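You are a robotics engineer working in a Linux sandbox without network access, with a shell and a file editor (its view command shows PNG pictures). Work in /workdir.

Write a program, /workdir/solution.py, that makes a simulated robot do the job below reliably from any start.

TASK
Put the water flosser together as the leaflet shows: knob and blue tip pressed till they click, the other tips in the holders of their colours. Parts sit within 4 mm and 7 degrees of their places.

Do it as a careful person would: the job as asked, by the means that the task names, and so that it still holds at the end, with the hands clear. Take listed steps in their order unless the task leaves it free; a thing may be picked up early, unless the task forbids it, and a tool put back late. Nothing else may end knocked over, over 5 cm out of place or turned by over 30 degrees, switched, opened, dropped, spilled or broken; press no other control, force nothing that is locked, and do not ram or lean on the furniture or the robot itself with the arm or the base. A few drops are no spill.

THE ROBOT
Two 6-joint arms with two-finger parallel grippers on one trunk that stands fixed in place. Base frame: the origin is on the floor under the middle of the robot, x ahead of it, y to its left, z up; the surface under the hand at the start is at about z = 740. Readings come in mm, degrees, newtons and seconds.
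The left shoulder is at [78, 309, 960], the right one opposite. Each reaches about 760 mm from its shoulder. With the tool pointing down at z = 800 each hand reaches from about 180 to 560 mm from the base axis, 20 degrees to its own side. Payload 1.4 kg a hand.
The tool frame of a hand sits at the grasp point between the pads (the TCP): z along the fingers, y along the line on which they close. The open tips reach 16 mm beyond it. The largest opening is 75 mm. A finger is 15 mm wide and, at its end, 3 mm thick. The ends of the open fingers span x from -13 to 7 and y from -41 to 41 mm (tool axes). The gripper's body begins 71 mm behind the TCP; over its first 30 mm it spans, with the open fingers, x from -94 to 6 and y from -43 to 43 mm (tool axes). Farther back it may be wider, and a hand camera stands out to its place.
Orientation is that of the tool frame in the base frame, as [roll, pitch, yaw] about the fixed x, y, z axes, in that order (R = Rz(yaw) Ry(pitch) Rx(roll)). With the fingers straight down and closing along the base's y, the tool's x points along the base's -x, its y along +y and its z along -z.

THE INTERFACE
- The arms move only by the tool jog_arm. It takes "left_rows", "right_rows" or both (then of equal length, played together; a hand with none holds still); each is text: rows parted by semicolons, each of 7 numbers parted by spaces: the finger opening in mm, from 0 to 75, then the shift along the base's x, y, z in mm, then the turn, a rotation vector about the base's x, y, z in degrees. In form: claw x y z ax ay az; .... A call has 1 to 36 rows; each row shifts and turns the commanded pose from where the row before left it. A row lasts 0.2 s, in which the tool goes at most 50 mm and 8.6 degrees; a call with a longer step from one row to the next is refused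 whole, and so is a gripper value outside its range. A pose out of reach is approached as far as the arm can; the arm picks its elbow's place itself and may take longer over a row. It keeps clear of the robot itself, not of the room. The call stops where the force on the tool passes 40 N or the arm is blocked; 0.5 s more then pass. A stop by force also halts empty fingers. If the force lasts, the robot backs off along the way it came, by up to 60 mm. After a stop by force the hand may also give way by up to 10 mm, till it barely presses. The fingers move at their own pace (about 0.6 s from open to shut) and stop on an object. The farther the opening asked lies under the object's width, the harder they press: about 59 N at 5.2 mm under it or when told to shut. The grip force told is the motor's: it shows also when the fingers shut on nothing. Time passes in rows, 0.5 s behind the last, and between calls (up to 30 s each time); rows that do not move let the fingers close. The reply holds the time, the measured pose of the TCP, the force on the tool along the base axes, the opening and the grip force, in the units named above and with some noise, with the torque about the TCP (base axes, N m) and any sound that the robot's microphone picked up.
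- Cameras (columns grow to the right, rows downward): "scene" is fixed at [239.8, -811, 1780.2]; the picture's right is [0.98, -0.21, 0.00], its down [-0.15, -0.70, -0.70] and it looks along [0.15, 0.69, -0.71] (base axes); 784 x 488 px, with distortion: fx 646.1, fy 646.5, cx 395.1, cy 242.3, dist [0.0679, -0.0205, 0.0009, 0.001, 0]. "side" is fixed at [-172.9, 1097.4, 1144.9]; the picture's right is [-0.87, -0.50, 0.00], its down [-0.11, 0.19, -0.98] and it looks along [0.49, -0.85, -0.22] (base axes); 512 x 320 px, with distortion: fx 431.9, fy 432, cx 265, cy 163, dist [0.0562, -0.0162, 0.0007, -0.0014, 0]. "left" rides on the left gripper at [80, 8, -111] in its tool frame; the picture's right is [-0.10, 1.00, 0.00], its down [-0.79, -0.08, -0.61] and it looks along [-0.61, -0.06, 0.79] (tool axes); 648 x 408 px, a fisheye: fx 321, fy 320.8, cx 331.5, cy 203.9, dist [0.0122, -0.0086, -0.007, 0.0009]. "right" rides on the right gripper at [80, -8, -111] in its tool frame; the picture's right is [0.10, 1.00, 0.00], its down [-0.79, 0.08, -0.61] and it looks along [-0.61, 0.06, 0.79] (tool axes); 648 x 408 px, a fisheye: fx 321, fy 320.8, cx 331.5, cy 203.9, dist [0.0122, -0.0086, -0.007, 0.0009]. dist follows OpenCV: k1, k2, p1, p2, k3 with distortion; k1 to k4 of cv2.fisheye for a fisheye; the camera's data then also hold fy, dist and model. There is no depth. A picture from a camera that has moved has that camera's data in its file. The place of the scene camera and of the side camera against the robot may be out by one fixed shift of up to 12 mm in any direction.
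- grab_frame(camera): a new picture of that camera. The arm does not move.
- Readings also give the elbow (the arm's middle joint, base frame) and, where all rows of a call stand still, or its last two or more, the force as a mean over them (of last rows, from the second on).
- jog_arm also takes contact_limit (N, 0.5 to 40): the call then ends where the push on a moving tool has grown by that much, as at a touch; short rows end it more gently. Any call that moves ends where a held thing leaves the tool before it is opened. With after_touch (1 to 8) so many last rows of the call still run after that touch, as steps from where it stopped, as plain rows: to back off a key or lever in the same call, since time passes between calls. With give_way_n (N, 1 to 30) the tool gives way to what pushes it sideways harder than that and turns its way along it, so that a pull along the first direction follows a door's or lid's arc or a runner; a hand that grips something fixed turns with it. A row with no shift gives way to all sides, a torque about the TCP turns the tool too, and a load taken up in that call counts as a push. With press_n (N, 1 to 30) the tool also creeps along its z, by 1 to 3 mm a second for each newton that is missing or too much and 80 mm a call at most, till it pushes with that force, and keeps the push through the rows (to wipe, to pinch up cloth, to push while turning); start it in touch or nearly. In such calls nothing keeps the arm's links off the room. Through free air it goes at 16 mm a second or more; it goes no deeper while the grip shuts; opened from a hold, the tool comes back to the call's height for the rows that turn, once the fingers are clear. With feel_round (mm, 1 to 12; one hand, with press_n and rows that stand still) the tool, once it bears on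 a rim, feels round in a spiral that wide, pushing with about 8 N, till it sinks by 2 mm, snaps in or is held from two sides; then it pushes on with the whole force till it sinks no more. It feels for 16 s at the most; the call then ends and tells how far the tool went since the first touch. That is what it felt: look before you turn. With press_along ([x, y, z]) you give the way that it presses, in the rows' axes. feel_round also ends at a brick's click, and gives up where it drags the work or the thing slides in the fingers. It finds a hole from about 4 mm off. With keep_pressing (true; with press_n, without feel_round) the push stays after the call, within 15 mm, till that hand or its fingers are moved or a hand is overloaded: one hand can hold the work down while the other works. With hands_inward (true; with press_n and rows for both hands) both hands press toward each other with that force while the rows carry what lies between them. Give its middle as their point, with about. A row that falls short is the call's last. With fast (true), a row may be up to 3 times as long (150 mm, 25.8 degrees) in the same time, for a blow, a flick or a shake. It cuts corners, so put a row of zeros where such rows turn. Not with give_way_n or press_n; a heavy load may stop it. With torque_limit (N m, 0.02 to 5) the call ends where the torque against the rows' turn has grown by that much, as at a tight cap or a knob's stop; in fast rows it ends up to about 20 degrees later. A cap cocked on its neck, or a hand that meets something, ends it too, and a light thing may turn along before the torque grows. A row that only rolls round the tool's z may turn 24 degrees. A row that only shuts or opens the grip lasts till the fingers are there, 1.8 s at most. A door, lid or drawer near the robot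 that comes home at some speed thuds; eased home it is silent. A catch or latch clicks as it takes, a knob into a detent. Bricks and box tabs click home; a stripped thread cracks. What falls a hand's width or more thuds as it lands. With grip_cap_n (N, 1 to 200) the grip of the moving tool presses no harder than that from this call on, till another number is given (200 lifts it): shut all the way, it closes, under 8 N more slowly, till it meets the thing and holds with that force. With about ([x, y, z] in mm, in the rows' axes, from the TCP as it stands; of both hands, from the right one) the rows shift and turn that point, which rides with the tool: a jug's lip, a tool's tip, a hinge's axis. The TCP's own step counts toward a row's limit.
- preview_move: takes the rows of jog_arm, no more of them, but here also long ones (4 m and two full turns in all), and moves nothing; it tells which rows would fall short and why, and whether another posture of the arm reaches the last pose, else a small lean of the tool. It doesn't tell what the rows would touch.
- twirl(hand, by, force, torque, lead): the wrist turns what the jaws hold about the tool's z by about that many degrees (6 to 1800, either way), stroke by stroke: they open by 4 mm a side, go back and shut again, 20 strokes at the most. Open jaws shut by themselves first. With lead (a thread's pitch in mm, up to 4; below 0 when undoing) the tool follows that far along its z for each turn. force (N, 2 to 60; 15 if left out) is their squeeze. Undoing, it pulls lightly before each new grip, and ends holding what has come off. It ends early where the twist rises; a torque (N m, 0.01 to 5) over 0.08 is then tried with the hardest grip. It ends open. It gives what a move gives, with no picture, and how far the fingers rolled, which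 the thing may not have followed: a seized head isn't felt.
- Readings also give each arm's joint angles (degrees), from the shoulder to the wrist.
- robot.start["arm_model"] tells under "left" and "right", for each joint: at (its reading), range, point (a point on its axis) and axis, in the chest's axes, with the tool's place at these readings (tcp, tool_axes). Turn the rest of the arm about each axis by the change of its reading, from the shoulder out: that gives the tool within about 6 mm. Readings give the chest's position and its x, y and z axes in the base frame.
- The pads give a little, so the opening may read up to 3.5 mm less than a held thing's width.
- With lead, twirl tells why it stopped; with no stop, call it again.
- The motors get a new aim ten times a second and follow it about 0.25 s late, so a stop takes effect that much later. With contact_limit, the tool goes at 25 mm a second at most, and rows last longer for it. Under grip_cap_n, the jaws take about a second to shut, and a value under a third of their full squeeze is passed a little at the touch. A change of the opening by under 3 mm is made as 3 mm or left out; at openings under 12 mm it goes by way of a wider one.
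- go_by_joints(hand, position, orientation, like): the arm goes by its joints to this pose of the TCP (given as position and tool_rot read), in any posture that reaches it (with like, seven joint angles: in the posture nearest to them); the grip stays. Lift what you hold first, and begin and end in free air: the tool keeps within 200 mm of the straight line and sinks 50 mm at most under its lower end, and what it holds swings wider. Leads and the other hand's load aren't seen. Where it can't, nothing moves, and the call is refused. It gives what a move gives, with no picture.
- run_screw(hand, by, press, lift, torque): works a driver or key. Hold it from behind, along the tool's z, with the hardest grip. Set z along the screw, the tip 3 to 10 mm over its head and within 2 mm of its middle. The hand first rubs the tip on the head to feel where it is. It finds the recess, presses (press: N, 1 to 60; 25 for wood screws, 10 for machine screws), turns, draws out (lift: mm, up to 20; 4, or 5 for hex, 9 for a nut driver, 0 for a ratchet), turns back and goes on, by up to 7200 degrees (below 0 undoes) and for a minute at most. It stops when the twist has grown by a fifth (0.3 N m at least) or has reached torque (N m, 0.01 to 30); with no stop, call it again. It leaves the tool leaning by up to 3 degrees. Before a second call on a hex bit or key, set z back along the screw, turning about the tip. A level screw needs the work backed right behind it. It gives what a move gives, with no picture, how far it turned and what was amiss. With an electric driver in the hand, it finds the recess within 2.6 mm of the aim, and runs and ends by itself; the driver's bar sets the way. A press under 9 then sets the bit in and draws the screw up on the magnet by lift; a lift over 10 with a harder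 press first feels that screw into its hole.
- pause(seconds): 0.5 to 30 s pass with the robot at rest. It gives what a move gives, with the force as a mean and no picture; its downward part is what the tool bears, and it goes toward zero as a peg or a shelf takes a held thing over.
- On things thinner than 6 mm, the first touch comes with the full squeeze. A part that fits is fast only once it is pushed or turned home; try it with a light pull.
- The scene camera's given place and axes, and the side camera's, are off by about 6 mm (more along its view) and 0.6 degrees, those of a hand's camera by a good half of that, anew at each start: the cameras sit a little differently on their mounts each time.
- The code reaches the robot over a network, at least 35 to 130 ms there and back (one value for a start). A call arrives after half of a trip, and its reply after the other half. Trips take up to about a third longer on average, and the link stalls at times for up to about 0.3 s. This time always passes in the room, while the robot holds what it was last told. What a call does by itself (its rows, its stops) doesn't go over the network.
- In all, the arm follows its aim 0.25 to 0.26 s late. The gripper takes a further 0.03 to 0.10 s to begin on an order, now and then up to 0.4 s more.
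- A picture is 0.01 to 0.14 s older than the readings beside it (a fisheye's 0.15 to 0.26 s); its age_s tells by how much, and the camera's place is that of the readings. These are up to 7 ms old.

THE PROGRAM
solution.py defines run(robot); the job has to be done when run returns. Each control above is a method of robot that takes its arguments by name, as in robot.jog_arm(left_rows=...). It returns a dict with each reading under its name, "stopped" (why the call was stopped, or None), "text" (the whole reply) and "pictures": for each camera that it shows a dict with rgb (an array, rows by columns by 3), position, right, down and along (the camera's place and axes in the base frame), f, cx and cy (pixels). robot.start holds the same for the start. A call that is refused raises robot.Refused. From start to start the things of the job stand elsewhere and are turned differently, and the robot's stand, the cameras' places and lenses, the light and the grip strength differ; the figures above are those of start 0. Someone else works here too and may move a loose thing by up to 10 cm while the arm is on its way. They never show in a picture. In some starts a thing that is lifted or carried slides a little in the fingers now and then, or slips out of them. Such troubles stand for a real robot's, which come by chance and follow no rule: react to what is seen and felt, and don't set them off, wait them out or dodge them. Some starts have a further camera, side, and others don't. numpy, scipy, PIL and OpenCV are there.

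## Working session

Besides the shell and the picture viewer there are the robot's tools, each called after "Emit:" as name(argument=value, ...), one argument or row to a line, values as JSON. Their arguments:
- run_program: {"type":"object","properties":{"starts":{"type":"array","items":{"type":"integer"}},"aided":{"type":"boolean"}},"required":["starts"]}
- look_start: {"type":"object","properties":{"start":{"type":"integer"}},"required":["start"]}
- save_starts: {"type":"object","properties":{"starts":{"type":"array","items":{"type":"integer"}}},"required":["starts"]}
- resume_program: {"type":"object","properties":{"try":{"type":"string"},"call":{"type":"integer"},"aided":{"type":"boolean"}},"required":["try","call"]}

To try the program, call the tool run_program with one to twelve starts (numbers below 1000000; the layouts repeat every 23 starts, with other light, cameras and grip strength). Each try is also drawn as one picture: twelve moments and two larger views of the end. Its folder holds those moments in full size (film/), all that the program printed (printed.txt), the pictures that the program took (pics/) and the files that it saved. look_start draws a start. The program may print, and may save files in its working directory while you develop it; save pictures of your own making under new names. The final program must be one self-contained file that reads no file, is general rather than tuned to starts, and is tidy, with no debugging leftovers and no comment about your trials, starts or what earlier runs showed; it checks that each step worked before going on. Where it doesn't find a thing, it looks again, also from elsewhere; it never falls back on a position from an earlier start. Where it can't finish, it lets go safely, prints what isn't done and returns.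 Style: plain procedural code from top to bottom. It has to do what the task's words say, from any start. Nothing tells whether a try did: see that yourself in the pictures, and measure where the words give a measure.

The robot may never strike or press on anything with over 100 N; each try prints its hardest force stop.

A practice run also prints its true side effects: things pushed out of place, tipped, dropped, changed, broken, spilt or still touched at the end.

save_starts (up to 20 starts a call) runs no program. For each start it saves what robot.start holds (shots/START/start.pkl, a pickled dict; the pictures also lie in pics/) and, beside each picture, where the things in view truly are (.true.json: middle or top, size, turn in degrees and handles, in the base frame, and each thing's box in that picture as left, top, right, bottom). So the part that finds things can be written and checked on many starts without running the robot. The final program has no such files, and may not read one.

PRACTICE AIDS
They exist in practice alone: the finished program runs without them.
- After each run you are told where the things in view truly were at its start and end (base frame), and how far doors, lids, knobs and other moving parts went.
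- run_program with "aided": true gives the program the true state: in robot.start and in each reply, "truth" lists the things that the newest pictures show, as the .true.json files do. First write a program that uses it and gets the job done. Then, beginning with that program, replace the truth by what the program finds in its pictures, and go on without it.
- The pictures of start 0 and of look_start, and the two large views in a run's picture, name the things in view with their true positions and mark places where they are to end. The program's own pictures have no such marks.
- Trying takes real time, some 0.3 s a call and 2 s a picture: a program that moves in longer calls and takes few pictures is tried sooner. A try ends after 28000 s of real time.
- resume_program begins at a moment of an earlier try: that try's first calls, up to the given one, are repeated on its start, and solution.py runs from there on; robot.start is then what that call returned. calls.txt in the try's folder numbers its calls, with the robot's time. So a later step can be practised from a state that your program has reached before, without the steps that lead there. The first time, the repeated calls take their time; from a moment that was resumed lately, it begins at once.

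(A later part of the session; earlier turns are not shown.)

```bash
cd /workdir && ls -la . src dev runs | head -120 && wc -l src/*.py && cat src/a_core.py
```

```text
.:
total 36
drwxr-xr-x  8 agent agent 4096 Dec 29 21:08 .
drwxr-xr-x 22 root  root  4096 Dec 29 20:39 ..
drwxr-xr-x  2 agent agent 4096 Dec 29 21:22 dev
drwxr-xr-x  2 agent agent 4096 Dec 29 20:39 pics
drwxr-xr-x  8 agent agent 4096 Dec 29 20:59 runs
drwxr-xr-x 25 agent agent 4096 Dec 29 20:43 shots
-rw-r--r--  1 agent agent 3602 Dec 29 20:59 solution.py
drwxr-xr-x  2 agent agent 4096 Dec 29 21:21 src
drwxr-xr-x  3 agent agent 4096 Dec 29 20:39 start0

dev:
total 120
drwxr-xr-x 2 agent agent 4096 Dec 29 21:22 .
drwxr-xr-x 8 agent agent 4096 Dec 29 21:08 ..
-rw-r--r-- 1 agent agent 4442 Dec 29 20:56 Cs.pkl
-rw-r--r-- 1 agent agent 7571 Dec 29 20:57 Cs2.pkl
-rw-r--r-- 1 agent agent 3434 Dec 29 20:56 cal1.py
-rw-r--r-- 1 agent agent 4081 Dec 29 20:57 cal2.py
-rw-r--r-- 1 agent agent 2408 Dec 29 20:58 cal3.py
-rw-r--r-- 1 agent agent 1415 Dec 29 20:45 e1.py
-rw-r--r-- 1 agent agent 2330 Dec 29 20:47 e2.py
-rw-r--r-- 1 agent agent 1637 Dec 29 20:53 e3.py
-rw-r--r-- 1 agent agent 1230 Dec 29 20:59 e4.py
-rw-r--r-- 1 agent agent  986 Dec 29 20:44 geo.py
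-rw-r--r-- 1 agent agent 1149 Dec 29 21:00 hv.py
-rw-r--r-- 1 agent agent 2372 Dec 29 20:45 kin0.py
-rw-r--r-- 1 agent agent 3848 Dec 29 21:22 leaf.pkl
-rw-r--r-- 1 agent agent  379 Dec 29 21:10 lib.py
-rw-r--r-- 1 agent agent  523 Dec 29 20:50 mont.py
-rw-r--r-- 1 agent agent 2684 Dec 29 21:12 t_col.py
-rw-r--r-- 1 agent agent  757 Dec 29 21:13 t_det.py
-rw-r--r-- 1 agent agent  963 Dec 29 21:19 t_k.py
-rw-r--r-- 1 agent agent  941 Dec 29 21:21 t_leaf.py
-rw-r--r-- 1 agent agent  346 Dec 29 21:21 t_plan.py
-rw-r--r-- 1 agent agent 1202 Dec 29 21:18 t_trk.py
-rw-r--r-- 1 agent agent 3043 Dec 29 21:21 tools.py
-rw-r--r-- 1 agent agent 1080 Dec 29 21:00 top.py
-rw-r--r-- 1 agent agent  201 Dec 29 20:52 truthlib.py
-rw-r--r-- 1 agent agent 5462 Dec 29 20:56 vis0.py

runs:
total 32
drwxr-xr-x 8 agent agent 4096 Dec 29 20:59 .
drwxr-xr-x 8 agent agent 4096 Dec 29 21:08 ..
drwxr-xr-x 3 agent agent 4096 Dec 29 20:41 002_start1
drwxr-xr-x 4 agent agent 4096 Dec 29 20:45 004_start13
drwxr-xr-x 4 agent agent 4096 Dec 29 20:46 005_start13
drwxr-xr-x 4 agent agent 4096 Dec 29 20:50 006_start0
drwxr-xr-x 4 agent agent 4096 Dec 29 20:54 007_start0
drwxr-xr-x 4 agent agent 4096 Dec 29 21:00 008_start10

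src:
total 56
drwxr-xr-x 2 agent agent  4096 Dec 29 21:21 .
drwxr-xr-x 8 agent agent  4096 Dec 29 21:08 ..
-rw-r--r-- 1 agent agent 12718 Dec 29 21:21 a_core.py
-rw-r--r-- 1 agent agent 20894 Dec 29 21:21 b_vision.py
-rw-r--r-- 1 agent agent  7914 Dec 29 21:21 c_plan.py
  347 src/a_core.py
  383 src/b_vision.py
  162 src/c_plan.py
  892 total
"""Put the water flosser together.

The places of the parts and the errors of arms and cameras are held in one Kalman filter, which is fed
by fitting the parts' outlines to pictures. Grips and paths are searched against a collision model.
Lengths are in mm, angles in degrees, poses are 4 x 4 frames.
"""
import copy
import itertools

import cv2
import numpy as np
from scipy.spatial.transform import Rotation

RAD = np.pi / 180
TABLE = 740.0
HANDS = ('left', 'right')
TIPS = ('blue', 'green', 'yellow', 'pink')


# ---------------------------------------------------------------- frames

def shift(x=0.0, y=0.0, z=0.0):
    p = np.stack(np.broadcast_arrays(x, y, z), -1)
    T = np.tile(np.eye(4), p.shape[:-1] + (1, 1))
    T[..., :3, 3] = p
    return T


def turn(axis, angle):
    a = np.asarray(angle) * RAD
    i, j = ((1, 2), (2, 0), (0, 1))['xyz'.index(axis)]
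    T = np.tile(np.eye(4), a.shape + (1, 1))
    T[..., i, i] = T[..., j, j] = np.cos(a)
    T[..., j, i], T[..., i, j] = np.sin(a), -np.sin(a)
    return T


def frame(position, axes):
    T = shift(*position)
    T[:3, :3] = Rotation.from_matrix(axes).as_matrix()
    return T


def inv(T):
    return np.linalg.inv(T)


def apply(T, points):
    return points @ np.swapaxes(T[..., :3, :3], -1, -2) + (T[..., None, :3, 3] if T.ndim > 2 else T[:3, 3])


def nudge(twist):
    return frame(twist[:3], Rotation.from_rotvec(twist[3:], degrees=True).as_matrix())


def twist_of(T):
    return np.r_[T[:3, 3], Rotation.from_matrix(T[:3, :3]).as_rotvec(degrees=True)]


def adjoint(T):
    """Carries a small twist in the axes of T over to the axes in which T is given."""
    A = np.zeros((6, 6))
    A[:3, :3] = A[3:, 3:] = T[:3, :3]
    A[:3, 3:] = np.cross(T[:3, 3], T[:3, :3].T).T * RAD
    return A


def length(v):
    return np.linalg.norm(v, axis=-1)


def ramp(x, low, high):
    return np.clip((x - low) / (high - low), 0, 1)


def lean_of(T):
    return np.arccos(np.clip(T[2, 2], -1, 1)) / RAD


def yaw_of(T):
    return np.arctan2(T[1, 0], T[0, 0]) / RAD


def wrap(angle):
    return (angle + 180) % 360 - 180


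# ---------------------------------------------------------------- arms

FOOT = {'left': shift(60, 300, 960), 'right': shift(60, -300, 960)}
SIDE = {'left': 1, 'right': -1}
UPPER_ARM, FOREARM, WRIST = 264.0, 252.2, 74.0
CHAIN = (('z', shift()), ('y', shift(20)), ('y', shift(z=UPPER_ARM)), ('y', shift(z=FOREARM)),
         ('x', shift(z=WRIST)), ('z', shift()))
TOOL = shift(44, 0, 166.3)
JOINT_LOW = np.array([-80, -45, 16, -68, -75, -110])
JOINT_HIGH = np.array([80, 105, 152, 96, 75, 110])


def links(foot, q):
    """The frames of the six joints and of the tool."""
    out = [foot]
    for i, (axis, offset) in enumerate(CHAIN):
        out.append(out[-1] @ offset @ turn(axis, q[..., i]))
    return out[1:] + [out[-1] @ TOOL]


def joints_for(foot, tool):
    """Inverse kinematics; nan where the pose is out of reach."""
    W = inv(foot) @ tool @ inv(TOOL)
    x, y, z = W[..., 0, 3], W[..., 1, 3], W[..., 2, 3]
    swing = np.arctan2(y, x) / RAD
    M = turn('z', -swing) @ W
    pitch = np.arctan2(M[..., 0, 2], M[..., 2, 2]) % (2 * np.pi)
    side = np.arcsin(np.clip(-M[..., 1, 2], -1, 1))
    roll = np.arctan2(M[..., 1, 0], M[..., 1, 1])
    u, v = np.hypot(x, y) - 20 - WRIST * np.sin(pitch), z - WRIST * np.cos(pitch)
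    with np.errstate(invalid='ignore'):
        elbow = np.arccos((u * u + v * v - UPPER_ARM ** 2 - FOREARM ** 2) / (2 * UPPER_ARM * FOREARM))
    shoulder = np.arctan2(u, v) - np.arctan2(FOREARM * np.sin(elbow), UPPER_ARM + FOREARM * np.cos(elbow))
    return np.stack([swing * RAD, shoulder, elbow, pitch - shoulder - elbow, side, roll], -1) / RAD


def joint_twists(frames):
    """Twist in the base frame for one degree of each joint, as columns."""
    return np.array([adjoint(T)[:, 3 + 'xyz'.index(axis)] for T, (axis, _) in zip(frames, CHAIN)]).T


def weight_moments(q):
    """Shape of the weight's moment on each joint."""
    upper, fore, wrist = np.sin(np.cumsum(q[..., 1:4], -1) * RAD).T
    side = np.sin(q[..., 4] * RAD) * np.cos(q[..., 1:4].sum(-1) * RAD).T
    return np.array([0 * side, .58 * upper + .33 * fore + .13 * wrist, .33 * fore + .13 * wrist,
                     .13 * wrist, -.06 * side, 0 * side]).T


# ---------------------------------------------------------------- things

def disc(colour, z0, z1, radius, bore=0.0, x=0.0, y=0.0, blur=0.0):
    return dict(colour=colour, middle=np.array([x, y, (z0 + z1) / 2]),
                half=np.array([radius, radius, (z1 - z0) / 2]), round=True, bore=bore, blur=blur)


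def brick(colour, z0, z1, wide, deep, fillet=0.01, x=0.0, y=0.0):
    return dict(colour=colour, middle=np.array([x, y, (z0 + z1) / 2]),
                half=np.array([wide, deep, z1 - z0]) / 2, round=False, fillet=fillet, blur=0.0)


HOLDERS = {'green': (0, -38), 'yellow': (-36, -38), 'pink': (-72, -38)}
SEAT, CUP, SHAFT = (52, 22), (-52, 22), (55, -38)
LEAFLET_LEAN = turn('x', -27)

# Solids of each thing in its own frame. Those without a colour only take up room.
SOLIDS = {
    'base': [*[disc(colour, 44, 59.1, 8.3, 0, *xy) for colour, xy in HOLDERS.items()],
             brick('white', 0, 44, 190, 125, 8), disc('teal', 44, 56, 33.4, 29.8, *SEAT),
             disc('teal', 44, 68, 19.9, 15.8, *CUP), disc('steel', 44, 53.3, 2.9, 0, *SHAFT)],
    'block': [brick('wood', 0, 20, 190, 50)],
    'leaflet': [brick('white', 0, 297, 420, 2), brick(None, 0, 260, 420, 120, y=60)],
    'tank': [disc('teal', 2, 104.6, 28, blur=.9), disc('steel', 3.2, 4.4, 6), disc(None, 0, 105, 29)],
    'wand': [disc('teal', 105.4, 119, 11.8), disc('white', 0, 103, 15)],
    'lid': [disc('teal', 11.4, 24.5, 7.6), disc('white', 9.4, 10.4, 28.7), disc(None, 0, 11, 29)],
    'knob': [disc('teal', .3, 15.3, 13.1, blur=.25)],
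    **{tip: [disc(tip, 14.4, 30, 7.1), disc(tip, 30, 75, 2.25), disc(None, 0, 75, 3.5), disc(None, 78, 91, 12)]
       for tip in TIPS},
}
THINGS = tuple(SOLIDS)


# ---------------------------------------------------------------- the filter

NODES = THINGS + ('scene', 'left foot', 'right foot', 'left camera', 'right camera')
ARM_TERMS = tuple(f'{hand} {term}' for hand in HANDS for term in ('offset', 'sag', 'wobble'))
SLOT = {name: slice(6 * i, 6 * i + 6) for i, name in enumerate(NODES + ARM_TERMS)}
WOBBLE = np.array([.15, .15, .15, .25, .25, .25])

cov = np.zeros((6 * len(SLOT), 6 * len(SLOT)))
parent = {}     # node -> the node that carries it, None for the room
rest = {}       # node -> its frame in that of its parent
error = {term: np.zeros(6) for term in ARM_TERMS}
read = {}       # hand -> joint angles as read
opening = {}    # hand -> width between the fingers
missing = set()     # things that weren't where they should have shown
FILTER = (cov, parent, rest, error, missing)


def restore(saved):
    saved = copy.deepcopy(saved)
    cov[:] = saved[0]
    for live, old in zip(FILTER[1:], saved[1:]):
        live.clear()
        live.update(old)


def bend(hand, q):
    """True joint angles less those read."""
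    return error[hand + ' offset'] + error[hand + ' wobble'] + error[hand + ' sag'] * weight_moments(q)


def true_links(hand, q=None):
    q = read[hand] if q is None else q
    return links(rest[hand + ' foot'], q + bend(hand, q))


def joints_to(hand, tool):
    """The readings at which the tool truly has this pose."""
    q = joints_for(rest[hand + ' foot'], tool)
    return q - bend(hand, q)


def pose(node):
    if node is None:
        return np.eye(4)
    return true_links(node)[-1] if node in HANDS else pose(parent[node]) @ rest[node]


def sensitivity(node):
    """Twist of the node in the base frame for a unit of each state."""
    if node is None:
        return np.zeros((6, len(cov)))
    if node in HANDS:
        J, twists = sensitivity(node + ' foot'), joint_twists(true_links(node))
        J[:, SLOT[node + ' offset']] = J[:, SLOT[node + ' wobble']] = twists
        J[:, SLOT[node + ' sag']] = twists * weight_moments(read[node])
        return J
    J = sensitivity(parent[node])
    J[:, SLOT[node]] = adjoint(pose(node))
    return J


def relative(node, other):
    """Twist of the node against the other, in the node's own axes, for a unit of each state."""
    return adjoint(inv(pose(node))) @ (sensitivity(node) - sensitivity(other))


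def absorb(H, prior, twist, posterior):
    """Takes in that the twist H x, of the prior covariance, was found to have this mean and covariance."""
    gain = cov @ H.T @ np.linalg.inv(prior)
    step = gain @ twist
    cov[:] -= gain @ (prior - posterior) @ gain.T
    cov[:] = (cov + cov.T) / 2
    for node in rest:
        rest[node] = rest[node] @ nudge(step[SLOT[node]])
    for term in error:
        error[term] += step[SLOT[term]]


def loosen(node, sigma, axes=None):
    """Adds doubt about the node's pose, along and about the given axes (else the room's, at the node)."""
    T = pose(node)
    A = adjoint(inv(T) @ (shift(*T[:3, 3]) if axes is None else axes)) * sigma
    cov[SLOT[node], SLOT[node]] += A @ A.T


def forget(node):
    cov[SLOT[node], :] = cov[:, SLOT[node]] = 0
    rest.pop(node, None)


def settle(node, carrier, local, sigma):
    """Starts the node afresh at this frame of its carrier."""
    forget(node)
    parent[node], rest[node] = carrier, local
    loosen(node, sigma)


def hand_over(node, carrier):
    """From now on the node rides with another carrier."""
    H, slot = relative(node, carrier), SLOT[node]
    rest[node], parent[node] = inv(pose(carrier)) @ pose(node), carrier
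    cov[slot, :] = H @ cov
    cov[:, slot] = cov @ H.T


def note_joints(hand, q):
    """Takes new joint readings; the arm's unexplained error wanders as it moves."""
    travel = np.abs(q - read.get(hand, q))
    keep = np.exp(-travel.max() / 40) * np.where(travel > .08, .97, 1)
    slot = SLOT[hand + ' wobble']
    error[hand + ' wobble'] *= keep
    cov[slot, :] *= keep[:, None]
    cov[:, slot] *= keep
    cov[slot, slot] += np.diag(WOBBLE ** 2 * (1 - keep ** 2))
    read[hand] = q


def tool_as_read(reply, hand):
    axes = Rotation.from_euler('xyz', reply[hand + '_tool_rot'], degrees=True).as_matrix()
    return frame(reply[hand + '_position'], axes)


def camera_as_read(picture):
    return frame(picture['position'], np.array([picture['right'], picture['down'], picture['along']]).T)


def start_filter(start):
    settle('scene', None, camera_as_read(start['pictures']['scene']), [8, 8, 8, .6, .6, .6])
    for hand in HANDS:
        tool = tool_as_read(start, hand)
        for term, sigma in (('offset', [.7, .9, .9, 2, 1.5, 2]), ('sag', [0, .7, 1, 2, 2, 0]), ('wobble', WOBBLE)):
            slot = SLOT[f'{hand} {term}']
            cov[slot, slot] = np.diag(np.square(sigma))
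        note_joints(hand, joints_for(FOOT[hand], tool))
        opening[hand] = start[hand + '_grip_width']
        settle(hand + ' foot', None, FOOT[hand], [6, 6, 6, .7, .7, .7])
        settle(hand + ' camera', hand, inv(tool) @ camera_as_read(start['pictures'][hand]), [3, 3, 3.5, .4, .4, .4])


# ---------------------------------------------------------------- the robot's body, as balls

def ball_grid(xs, ys, zs, radius):
    return np.array([[x, y, z, radius] for x in xs for y in ys for z in zs], float)


def finger_balls():
    """One finger, its pad at y = 0."""
    balls = []
    for z in (14.3, 10.5, 6, 0, -7, -16, -27, -39, -51):
        radius = np.interp(z, [-50, 14.3], [14, 1.7])
        far = np.interp(z, [-47, -38, -22, 0, 16], [-94, -60, -40, -20, -7]) + radius
        balls += [[x, radius, z, radius] for x in np.linspace(6 - radius, far, int((6 - far) / (radius + 3)) + 1)]
    return np.array(balls)


FINGER = finger_balls()
PALM = np.vstack([ball_grid(np.linspace(-83, -5, 6), np.linspace(-32, 32, 5), [-70], 12.5),
                  ball_grid([-44], [0], [-105, -130, -155, -180], 32), ball_grid([-44], [0], [-205, -240], 42),
                  ball_grid([-83], [0], [-95], 16), ball_grid([0, 20, 40, 60], [0], [-122], 12),
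                  ball_grid([88], [-6, 6], [-120], 22)])
ARM_BALLS = {1: ball_grid([0], [0], np.linspace(0, UPPER_ARM, 6), 50),
             2: ball_grid([-20], [0], np.linspace(0, FOREARM, 7), 48),
             3: ball_grid([-45, -80], [0], [WRIST], 40)}


def hand_balls(width):
    finger = FINGER + [0, width / 2, 0, 0]
    return np.vstack([finger, finger * [1, -1, 1, 1], PALM])


def placed(T, balls):
    centres = apply(T, balls[:, :3])
    return np.concatenate([centres, np.broadcast_to(balls[:, 3:], centres.shape[:-1] + (1,))], -1)


def body_balls(frames, width):
    return np.concatenate([placed(frames[-1], hand_balls(width))]
                          + [placed(frames[i], balls) for i, balls in ARM_BALLS.items()], -2)
```

```bash
cd /workdir && cat src/b_vision.py
```

```text
# ---------------------------------------------------------------- pictures

COLOURS = ('dark', 'white', 'steel', 'wood', 'teal') + TIPS
PICTURE_NOISE = np.diag(np.square([.1, .1, .1, .15, .15, .15]))
FINGERTIP = np.array([6.5, 1.2, 16])
table_tone = {}     # camera -> the table's colour in its last picture that showed enough of it


def project(picture, points):
    x, y, z = np.moveaxis(points, -1, 0)
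    k = picture['dist']
    if picture['model'] == 'fisheye':
        r = np.hypot(x, y) + 1e-9
        t = np.minimum(np.arctan2(r, z), 1.5)
        s = t * t
        gain = t * (1 + s * (k[0] + s * (k[1] + s * (k[2] + s * k[3])))) / r
        a, b = x * gain, y * gain
    else:
        x, y = x / np.maximum(z, 1), y / np.maximum(z, 1)
        s = np.minimum(x * x + y * y, 1.5)
        gain = 1 + s * (k[0] + s * (k[1] + s * k[4]))
        a = x * gain + 2 * k[2] * x * y + k[3] * (s + 2 * x * x)
        b = y * gain + 2 * k[3] * x * y + k[2] * (s + 2 * y * y)
    return np.stack([picture['cx'] + picture['f'] * a, picture['cy'] + picture['fy'] * b], -1)


def sample(image, pixels):
    flat = pixels.reshape(-1, 2).astype(np.float32)
    grid = np.pad(flat, ((0, 1024 - len(flat) % 1024), (0, 0))).reshape(-1, 1024, 2)
    values = cv2.remap(image, grid, None, cv2.INTER_LINEAR).reshape((-1,) + image.shape[2:])
    return values[:len(flat)].reshape(pixels.shape[:-1] + image.shape[2:])


def shade(view, colour, pixels):
    """How well the pixels match the colour; colour is an index into COLOURS, or an array of them."""
    height, width = view['rgb'].shape[:2]
    row = np.clip(pixels[..., 1], 0, height - 1) + height * np.asarray(colour)
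    return sample(view['colours'], np.stack([np.clip(pixels[..., 0], 0, width - 1), row], -1))


def pixels_of(view, points):
    return project(view['picture'], apply(inv(pose(view['node'])), points))


def make_view(picture, camera):
    """Soft colour maps, measured against the table's own colour, and a mask of what the robot leaves free."""
    rgb = picture['rgb'].astype(np.float32)
    view = dict(picture=picture, node=camera if camera == 'scene' else camera + ' camera',
                rgb=cv2.GaussianBlur(rgb, (0, 0), .6))
    log = np.log(cv2.GaussianBlur(rgb, (0, 0), .7) + 10)
    tones = np.dstack([log[..., 0] - log[..., 1], log[..., 2] - log[..., 1], log.mean(2)])
    free = cv2.erode((cv2.blur(rgb.max(2), (9, 9)) > 0).astype(np.float32), np.ones((9, 9)), borderValue=0)
    for hand in HANDS:
        balls = placed(inv(pose(view['node'])), body_balls(true_links(hand), opening[hand]))
        for ball in balls[(balls[:, 2] > 50) & (hand != camera)]:
            centre = project(picture, ball[:3]).astype(int)
            cv2.circle(free, centre.tolist(), int(picture['f'] * ball[3] / ball[2]) + 2, 0, -1)
    spots = np.mgrid[340:760:12, -450:500:12, TABLE:TABLE + 1].reshape(3, -1).T
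    spots = pixels_of(view, spots[~hidden(view, spots, known(*missing))])
    table = sample(tones, spots[sample(free, spots) > .9])
    table = table[table[:, 2] > 4]
    if len(table) > 60:
        middling = np.abs(table[:, 2] - np.sort(table[:, 2])[len(table) // 2]) < .3
        table_tone[camera] = np.median(table[middling], 0)
    u, v, light = np.moveaxis(tones - table_tone.get(camera, np.median(tones, (0, 1))), 2, 0)
    grey = ramp(np.abs(u - .04), .14, .08) * ramp(np.abs(v + .05), .2, .12)
    maps = dict(dark=ramp(light, -.7, -1), steel=np.clip(1.5 - 3 * light, 0, 5),
                white=grey * np.clip(2.5 * light + 6 * (u - v), 0, 2),
                wood=ramp(u, .1, .18) * ramp(-v, .2, .32) * ramp(u + .4 * v, -.08, 0),
                teal=ramp(-u, .04, .1) * ramp(v - .55 * u, -.03, .03) * ramp(v + .3 * u, .2, .1),
                blue=ramp(v - .2 * u, .15, .3) * ramp(u, .25, .1) * ramp(light, -.1, -.3),
                green=ramp(-v, .15, .3) * ramp(u + .1 * v, -.03, -.15),
                yellow=ramp(-v, .4, .6) * ramp(u, .03, .12) * ramp(u + .4 * v, .03, -.05),
                pink=ramp(u, .15, .3) * ramp(v + .3 * u, -.1, 0))
    black = ((maps['dark'] > .5) & (np.hypot(u, v) < .33)).astype(np.uint8)
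    _, patches, stats, _ = cv2.connectedComponentsWithStats(cv2.morphologyEx(black, cv2.MORPH_OPEN, np.ones((3, 3))))
    black = (patches > 0) & (stats[patches, cv2.CC_STAT_AREA] > 900)
    view['free'] = free * (1 - cv2.dilate(black.astype(np.float32), np.ones((5, 5))))
    view['colours'] = np.vstack([maps[colour] for colour in COLOURS]).astype(np.float32)
    return view


def round_outline(solid, eye, step):
    """Points, tangents and outward directions of a round solid's edges, about its middle."""
    radius, _, half = solid['half']
    far, bearing = np.hypot(*eye[:2]), np.arctan2(eye[1], eye[0])
    up, pieces = np.array([0, 0, 1.0]), []
    rims = [(radius, half, eye[2] < half, 1, 1), (radius, -half, eye[2] > -half, 1, -1)]
    if solid['bore']:
        rims += [(solid['bore'], half, True, -1, 1), (solid['bore'], -half, False, -1, 0)]
    for r, z, near, outward, upward in rims if radius > 2.5 else ():
        span = np.arccos(min(1, r / far))
        span = span if near else np.pi - span
        count = int(2 * span * r / step) + 2
        a = bearing + (0 if near else np.pi) + span * np.linspace(-1, 1, 2 * count + 1)[1::2]
        e = np.c_[np.cos(a), np.sin(a), 0 * a]
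        pieces.append((r * e + z * up, np.cross(up, e), outward * e + upward * up))
    for side in (-1, 1) if far > radius else ():
        a = bearing + side * np.arccos(radius / far)
        e = np.array([np.cos(a), np.sin(a), 0])
        count = int(2 * half / step * far / length(eye)) + 1
        z = half * np.linspace(-1, 1, 2 * count + 1)[1::2]
        pieces.append((radius * e + np.outer(z, up), np.tile(up, (count, 1)), np.tile(e, (count, 1))))
    return pieces


def brick_outline(solid, eye, step):
    """The same for a brick with rounded edges."""
    fillet, core, pieces = solid['fillet'], solid['half'] - solid['fillet'], []
    for i, a, b, side in itertools.product(range(3), (-1, 1), (-1, 1), (-1, 1)):
        along, signs = np.eye(3)[i], np.roll([0, a, b], i)
        sight = (eye - signs * core) * (1 - along)
        ratio = min(1, fillet / length(sight))
        sight = sight / length(sight)
        e = sight * ratio + side * np.cross(along, sight) * np.sqrt(1 - ratio ** 2)
        if (e * signs > 0).sum() == 2 and core[i] > 6:
            count = int(core[i] / step) + 1
            s = (core[i] - 5) * np.linspace(-1, 1, 2 * count + 1)[1::2]
            pieces.append((signs * core + fillet * e + np.outer(s, along), np.tile(along, (count, 1)),
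                           np.tile(e, (count, 1))))
    return pieces


def hidden_by(solid, eye, points):
    """Whether the solid lies between the eye and the points; all in the frame of its thing."""
    origin, rays = eye - solid['middle'], points - eye
    rays = np.where(np.abs(rays) < 1e-9, 1e-9, rays)
    half = solid['half'] - (.1 if solid['round'] else .3 + .4 * solid['fillet'])
    a, b = (-half - origin) / rays, (half - origin) / rays
    enter = np.maximum(np.minimum(a, b).max(1), 0)
    leave = np.minimum(np.maximum(a, b).min(1), 1 - .7 / length(rays))
    if not solid['round']:
        return enter < leave
    nearest = np.clip(-(rays[:, :2] @ origin[:2]) / (rays[:, :2] ** 2).sum(1), enter, leave)
    first, least, last = (length(origin[:2] + t[:, None] * rays[:, :2]) for t in (enter, nearest, leave))
    return (enter < leave) & (least < half[0] - .1) & (np.maximum(first, last) > solid['bore'] + .2)


def hidden(view, points, frames, colour=None):
    """Whether any of these things (or only their solids of one colour) hides the points."""
    eye, out = pose(view['node'])[:3, 3], np.zeros(len(points), bool)
    for name, T in frames.items():
        back = inv(T)
        local_eye, local = apply(back, eye), apply(back, points)
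        for solid in SOLIDS[name]:
            if solid['colour'] and colour in (None, solid['colour']):
                out |= hidden_by(solid, local_eye, local)
    return out


def known(*left_out):
    return {name: pose(name) for name in THINGS if name in rest and name not in left_out}


def outline(view, name, T):
    """The edges that the thing would show at T, in its own frame."""
    eye = apply(inv(T), pose(view['node'])[:3, 3])
    step = max(1, 3 * length(eye) / view['picture']['f'])
    pieces = []
    for i, solid in enumerate(SOLIDS[name]):
        edges = round_outline if solid['round'] else brick_outline
        for points, along, outward in edges(solid, eye - solid['middle'], step) if solid['colour'] else []:
            tags = np.tile([i, COLOURS.index(solid['colour'])], (len(points), 1))
            pieces.append((points + solid['middle'], along, outward, tags))
    points, along, outward, tags = (np.concatenate(part) for part in zip(*pieces))
    across = np.cross(along, points - eye)
    across *= (np.sign((across * outward).sum(1)) / length(across))[:, None]
    shown = ~hidden(view, apply(T, points), known(name, *missing) | ({} if name == 'tank' else {name: T}))
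    return dict(points=points[shown], along=along[shown], across=across[shown],
                solid=tags[shown, 0], colour=tags[shown, 1])


def contrast(view, edges, T, moves, gap):
    """How much more of their colour lies inside the edges than outside, for each move of the thing."""
    pick = slice(None, None, len(edges['points']) // 120 + 1)
    points, across = edges['points'][pick], edges['across'][pick]
    inner, outer = (pixels_of(view, apply(T, points + s * gap * across) + moves[:, None]) for s in (-1, 1))
    steps = shade(view, edges['colour'][pick], inner) - shade(view, edges['colour'][pick], outer)
    free = sample(view['free'], outer)
    return (steps * free).sum(1) / np.maximum(free.sum(1), .6 * len(points) + 1)


def seek(view, colour, pixels, normals, reach):
    """Distance along each normal to the edge at which its colour ends, and whether there is one."""
    s = np.arange(-int(2 * reach) - 7, int(2 * reach) + 8) / 2
    line = pixels[:, None] + s[:, None] * normals[:, None]
    match, rgb, rows = shade(view, colour[:, None], line), sample(view['rgb'], line), np.arange(len(line))
    drop = (match[:, 1:-11] + match[:, 3:-9] - match[:, 9:-3] - match[:, 11:-1]) / 2
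    drop *= np.exp(-.35 * (s[6:-6] / reach) ** 2)
    i = drop.argmax(1) + 6
    slope = np.einsum('nsc,nc->ns', rgb[:, :-2] - rgb[:, 2:], rgb[rows, i - 4] - rgb[rows, i + 4])
    peak = slope[rows[:, None], i[:, None] + np.arange(-4, 3)].argmax(1)
    j = i - 4 + peak
    before, top, after = slope[rows, j - 1], slope[rows, j], slope[rows, j + 1]
    offset = s[j + 1] + .25 * (before - after) / np.minimum(before - 2 * top + after, -1e-6)
    offset = np.where((peak > 0) & (peak < 6), offset, s[i])
    free = sample(view['free'], pixels + offset[:, None] * normals)
    return offset, (drop.max(1) > .35) & (free > .5)


def linearise(view, T, points, normals):
    """How far the points' pixels go along their normals for each part of a twist of their frame."""
    pixels = pixels_of(view, apply(T, points[:, None] + .01 * np.vstack([np.zeros(3), np.eye(3)])))
    gradient = np.einsum('nkc,nc->nk', pixels[:, 1:] - pixels[:, :1], normals) / .01
    return np.c_[gradient, np.cross(points, gradient) * RAD]


def fit(view, name, T, prior, twist, reaches):
    """Draws the thing's outline onto the picture's edges, starting from T moved by the twist."""
    count = len(SOLIDS[name])
    scale = view['picture']['f'] / length(T[:3, 3] - pose(view['node'])[:3, 3])
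    noise = np.hypot(.3, [solid['blur'] * scale / 2 for solid in SOLIDS[name]])
    weight = np.diag(np.r_[np.zeros(6), noise ** -2])
    weight[:6, :6] = np.linalg.inv(prior)
    state = np.r_[twist, np.zeros(count)]
    for n, reach in enumerate(reaches):
        now = T @ nudge(state[:6])
        if n in (0, 2):
            edges = outline(view, name, now)
        points = edges['points']
        pixels = pixels_of(view, apply(now, points))
        tangents = pixels_of(view, apply(now, points + .1 * edges['along'])) - pixels
        normals = tangents[:, ::-1] * [1, -1] / (length(tangents)[:, None] + 1e-12)
        outward = pixels_of(view, apply(now, points + .1 * edges['across'])) - pixels
        normals *= np.sign((outward * normals).sum(1))[:, None]
        offset, found = seek(view, edges['colour'], pixels, normals, reach)
        J = np.c_[linearise(view, now, points, normals), np.eye(count)[edges['solid']]]
        target = offset + J[:, :6] @ state[:6]
        share = found * np.minimum(1, 14 / (np.bincount(edges['solid'], found, count) + 1))[edges['solid']]
        sigma = np.maximum(noise[edges['solid']], reach / 8)
        for _ in range(4):
            w = share / (sigma ** 2 + ((target - J @ state) / 2.2) ** 2)
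            posterior = np.linalg.inv(weight + J.T @ (w[:, None] * J))
            state = posterior @ (J.T @ (w * target))
    agree = found & (np.abs(target - J @ state) < 3.3 * sigma)
    due = agree | (sample(view['free'], pixels) > .5)
    inside = shade(view, edges['colour'], pixels - 1.5 * normals) > .4
    blends = inside & (shade(view, edges['colour'], pixels + 2 * normals) > .4)
    against = (due & ~agree & ~blends) * np.where(edges['colour'] == COLOURS.index('white'), .35, 1)
    return dict(twist=state[:6], posterior=posterior[:6, :6], agree=agree.sum(), due=due.sum(), total=len(points),
                support=agree.sum() / max(1, agree.sum() + against.sum()),
                share=agree.sum() / max(1, due.sum(), .7 * len(points)),
                surprise=np.sqrt(state[:6] @ weight[:6, :6] @ state[:6]))


def middle_of(name):
    return np.mean([solid['middle'] for solid in SOLIDS[name] if solid['colour']], 0)


def match(view, name, T, prior):
    """The best fit of a thing that is near T, by a search across the line of sight where the doubt is wide."""
    middle = middle_of(name)
    sight = middle - apply(inv(T), pose(view['node'])[:3, 3])
    pixel = length(sight) / view['picture']['f']
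    plane = np.linalg.svd(sight[None])[2][1:]
    A = plane @ adjoint(shift(*-middle))[:3]
    spread = A @ prior @ A.T
    doubt = np.sqrt(np.linalg.eigvalsh(spread)[1]) / pixel
    if doubt < 1.3:
        return fit(view, name, T, prior, np.zeros(6), (4, 3, 2))
    span = min(3.5 * doubt, 60)
    steps = np.mgrid[-1:1:41j, -1:1:41j].reshape(2, -1).T * span * pixel
    scores = contrast(view, outline(view, name, T), T, steps @ plane @ T[:3, :3].T, max(1.5, span / 16) * pixel)
    best = steps[np.argmax(scores - .01 * (steps @ np.linalg.inv(spread) * steps).sum(1))]
    reaches = (10, 7, 5, 3, 2) if name in ('base', 'block', 'leaflet') else (5, 4, 3, 2)
    return fit(view, name, T, prior, prior @ A.T @ np.linalg.solve(spread, best), reaches)


def track(view, name, lenient=True):
    """Updates the thing from the view. Gives the share of its outline seen, or -1 where it should show and doesn't."""
    T = pose(name)
    edges = outline(view, name, T)
    if (sample(view['free'], pixels_of(view, apply(T, edges['points']))) > .5).sum() < 12:
        return 0
    H = relative(name, view['node'])
    result = match(view, name, T, H @ cov @ H.T + PICTURE_NOISE)
    if lenient and (result['support'] < .6 or result['surprise'] > 6):
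        pushed = [8, 8, .3, .3, .3, 6] if parent[name] is None and lean_of(T) < 10 else [4, 4, 6, 5, 5, 5]
        A = adjoint(inv(T) @ shift(*T[:3, 3])) * pushed
        second = match(view, name, T, H @ cov @ H.T + A @ A.T + PICTURE_NOISE)
        if second['support'] > .75 and second['share'] > .45 and second['surprise'] < 5:
            loosen(name, pushed)
            result = second
    if result['support'] > .6 and result['agree'] >= max(10, .25 * result['due']) and result['surprise'] < 6:
        absorb(H, H @ cov @ H.T + PICTURE_NOISE, result['twist'], result['posterior'])
        missing.discard(name)
        return result['share']
    if result['due'] > max(16, .6 * result['total']) and result['support'] < .4:
        missing.add(name)
        return -1
    return 0


def check_fingers(view, hand):
    """Finds the ends of the open fingers in the hand's own picture, which tells how the camera sits."""
    T, H = pose(hand), relative(hand, view['node'])
    down, across = np.arange(-32, 32, .5), np.arange(-32, 32, .5)
    rows, offsets = [], []
    for side in (-1, 1):
        end = (FINGERTIP + [0, opening[hand] / 2, 0]) * [1, side, 1]
        pixel, root = pixels_of(view, apply(T, np.array([end, end - [4, 0, 10]])))
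        axes = np.array([pixel - root, (pixel - root)[::-1] * [1, -1]]) / length(pixel - root)
        dark = shade(view, COLOURS.index('dark'), pixel + down[:, None, None] * axes[0] + across[:, None] * axes[1])
        last = np.argmax(dark.sum(1) < 3)
        if last < 8 or dark[last + 4:last + 20].sum() > 3 or dark[last - 4].sum() > 24:
            return False
        offsets += [down[last], np.average(across, weights=dark[last - 4:last].sum(0))]
        rows.append(linearise(view, T, np.array([end, end]), axes))
    J, prior = np.vstack(rows), H @ cov @ H.T + PICTURE_NOISE
    posterior = np.linalg.inv(np.linalg.inv(prior) + J.T @ J / .7 ** 2)
    absorb(H, prior, posterior @ J.T @ offsets / .7 ** 2, posterior)
    return True


# How a thing may rest on the table, the yaws to try, the solids by whose colour it is looked for, the grid's step.
STANDING = [(shift(), [0])]
SEARCHES = {
    'base': ([(shift(), range(0, 360, 8))], (0, 1, 2), 4),
    'block': ([(shift(), range(0, 180, 6))], (0,), 5),
    'leaflet': ([(LEAFLET_LEAN, range(-114, -65, 4))], (0,), 12),
    'tank': (STANDING + [(shift(z=29) @ turn('y', 90), range(0, 180, 10))], (0,), 4),
    'wand': (STANDING + [(shift(z=15) @ turn('y', 90), range(0, 360, 6))], (0,), 3),
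    'lid': (STANDING, (0,), 3),
    'knob': (STANDING + [(shift(z=13) @ turn('y', 90), range(0, 180, 20))], (0,), 3),
    **{tip: ([(shift(z=6.3), [0]), (shift(z=7) @ turn('y', 92), range(0, 360, 5))], (0,), 2) for tip in TIPS},
}


def guesses(view, name, stances, anchors, step, area):
    """Poses at which the thing's outline suits the picture, best first."""
    grid = np.mgrid[area[0]:area[1]:step, area[2]:area[3]:step, 0:1].reshape(3, -1).T
    eye, others, out = pose(view['node'])[:3, 3], known(name, *missing), []
    for (stance, yaws), anchor in itertools.product(stances, anchors):
        solid = SOLIDS[name][anchor]
        spots = grid + [0, 0, TABLE + apply(stance, solid['middle'])[2]]
        pixels = pixels_of(view, spots)
        spots = spots[shade(view, COLOURS.index(solid['colour']), pixels) * sample(view['free'], pixels) > .5]
        spots = spots[~hidden(view, eye + 2 * (spots - eye), others, solid['colour'])]
        cells = np.unique(spots[:, :2] // (40 * step), axis=0, return_inverse=True)[1].ravel()
        for cell, yaw in itertools.product(np.unique(cells), yaws):
            group = spots[cells == cell]
            centre = group.mean(0)
            T = shift(*centre) @ turn('z', yaw) @ frame([0, 0, 0], stance[:3, :3]) @ shift(*-solid['middle'])
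            edges = outline(view, name, T)
            if len(edges['points']) > 10:
                gap = max(.6 * step, 1.5 * length(centre - eye) / view['picture']['f'])
                scores = contrast(view, edges, T, group - centre, gap)
                out.append((scores.max(), shift(*(group[scores.argmax()] - centre)) @ T))
    return [T for score, T in sorted(out, key=lambda guess: -guess[0]) if score > .15]


def try_place(views, name, T, sigma):
    """Supposes the thing at T and tells how far the views bear that out; nothing unless the first one does."""
    settle(name, None, T, sigma)
    score = track(views[0], name, False)
    if score < .35:
        return 0
    return score + sum(max(-.6, track(view, name, False)) for view in views[1:])


def search(views, name, fallen=False):
    """Looks for the thing all over the views, or near where it was, and takes the place that they bear out best."""
    stances, anchors, step = SEARCHES[name]
    area = np.array([180, 1000, -620, 620])
    if name in rest and not fallen:
        area = np.repeat(pose(name)[:2, 3], 2) + [-230, 230, -230, 230]
    before = best = copy.deepcopy(FILTER)
    top = .45
    for view in views:
        H = adjoint(inv(shift(500, 0, TABLE))) @ sensitivity(view['node'])
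        far = step + np.sqrt(np.trace((H @ cov @ H.T)[:3, :3]))
        for T in guesses(view, name, stances if fallen else stances[:1], anchors, step, area)[:4]:
            lean = .2 if name not in TIPS and lean_of(T) < 1 else 1.5
            score = try_place([view] + [v for v in views if v is not view], name, T, [far, far, .3, lean, lean, 6])
            if score > top:
                top, best = score, copy.deepcopy(FILTER)
            restore(before)
    restore(best)
    if best is not before:
        missing.discard(name)
    return best is not before
```

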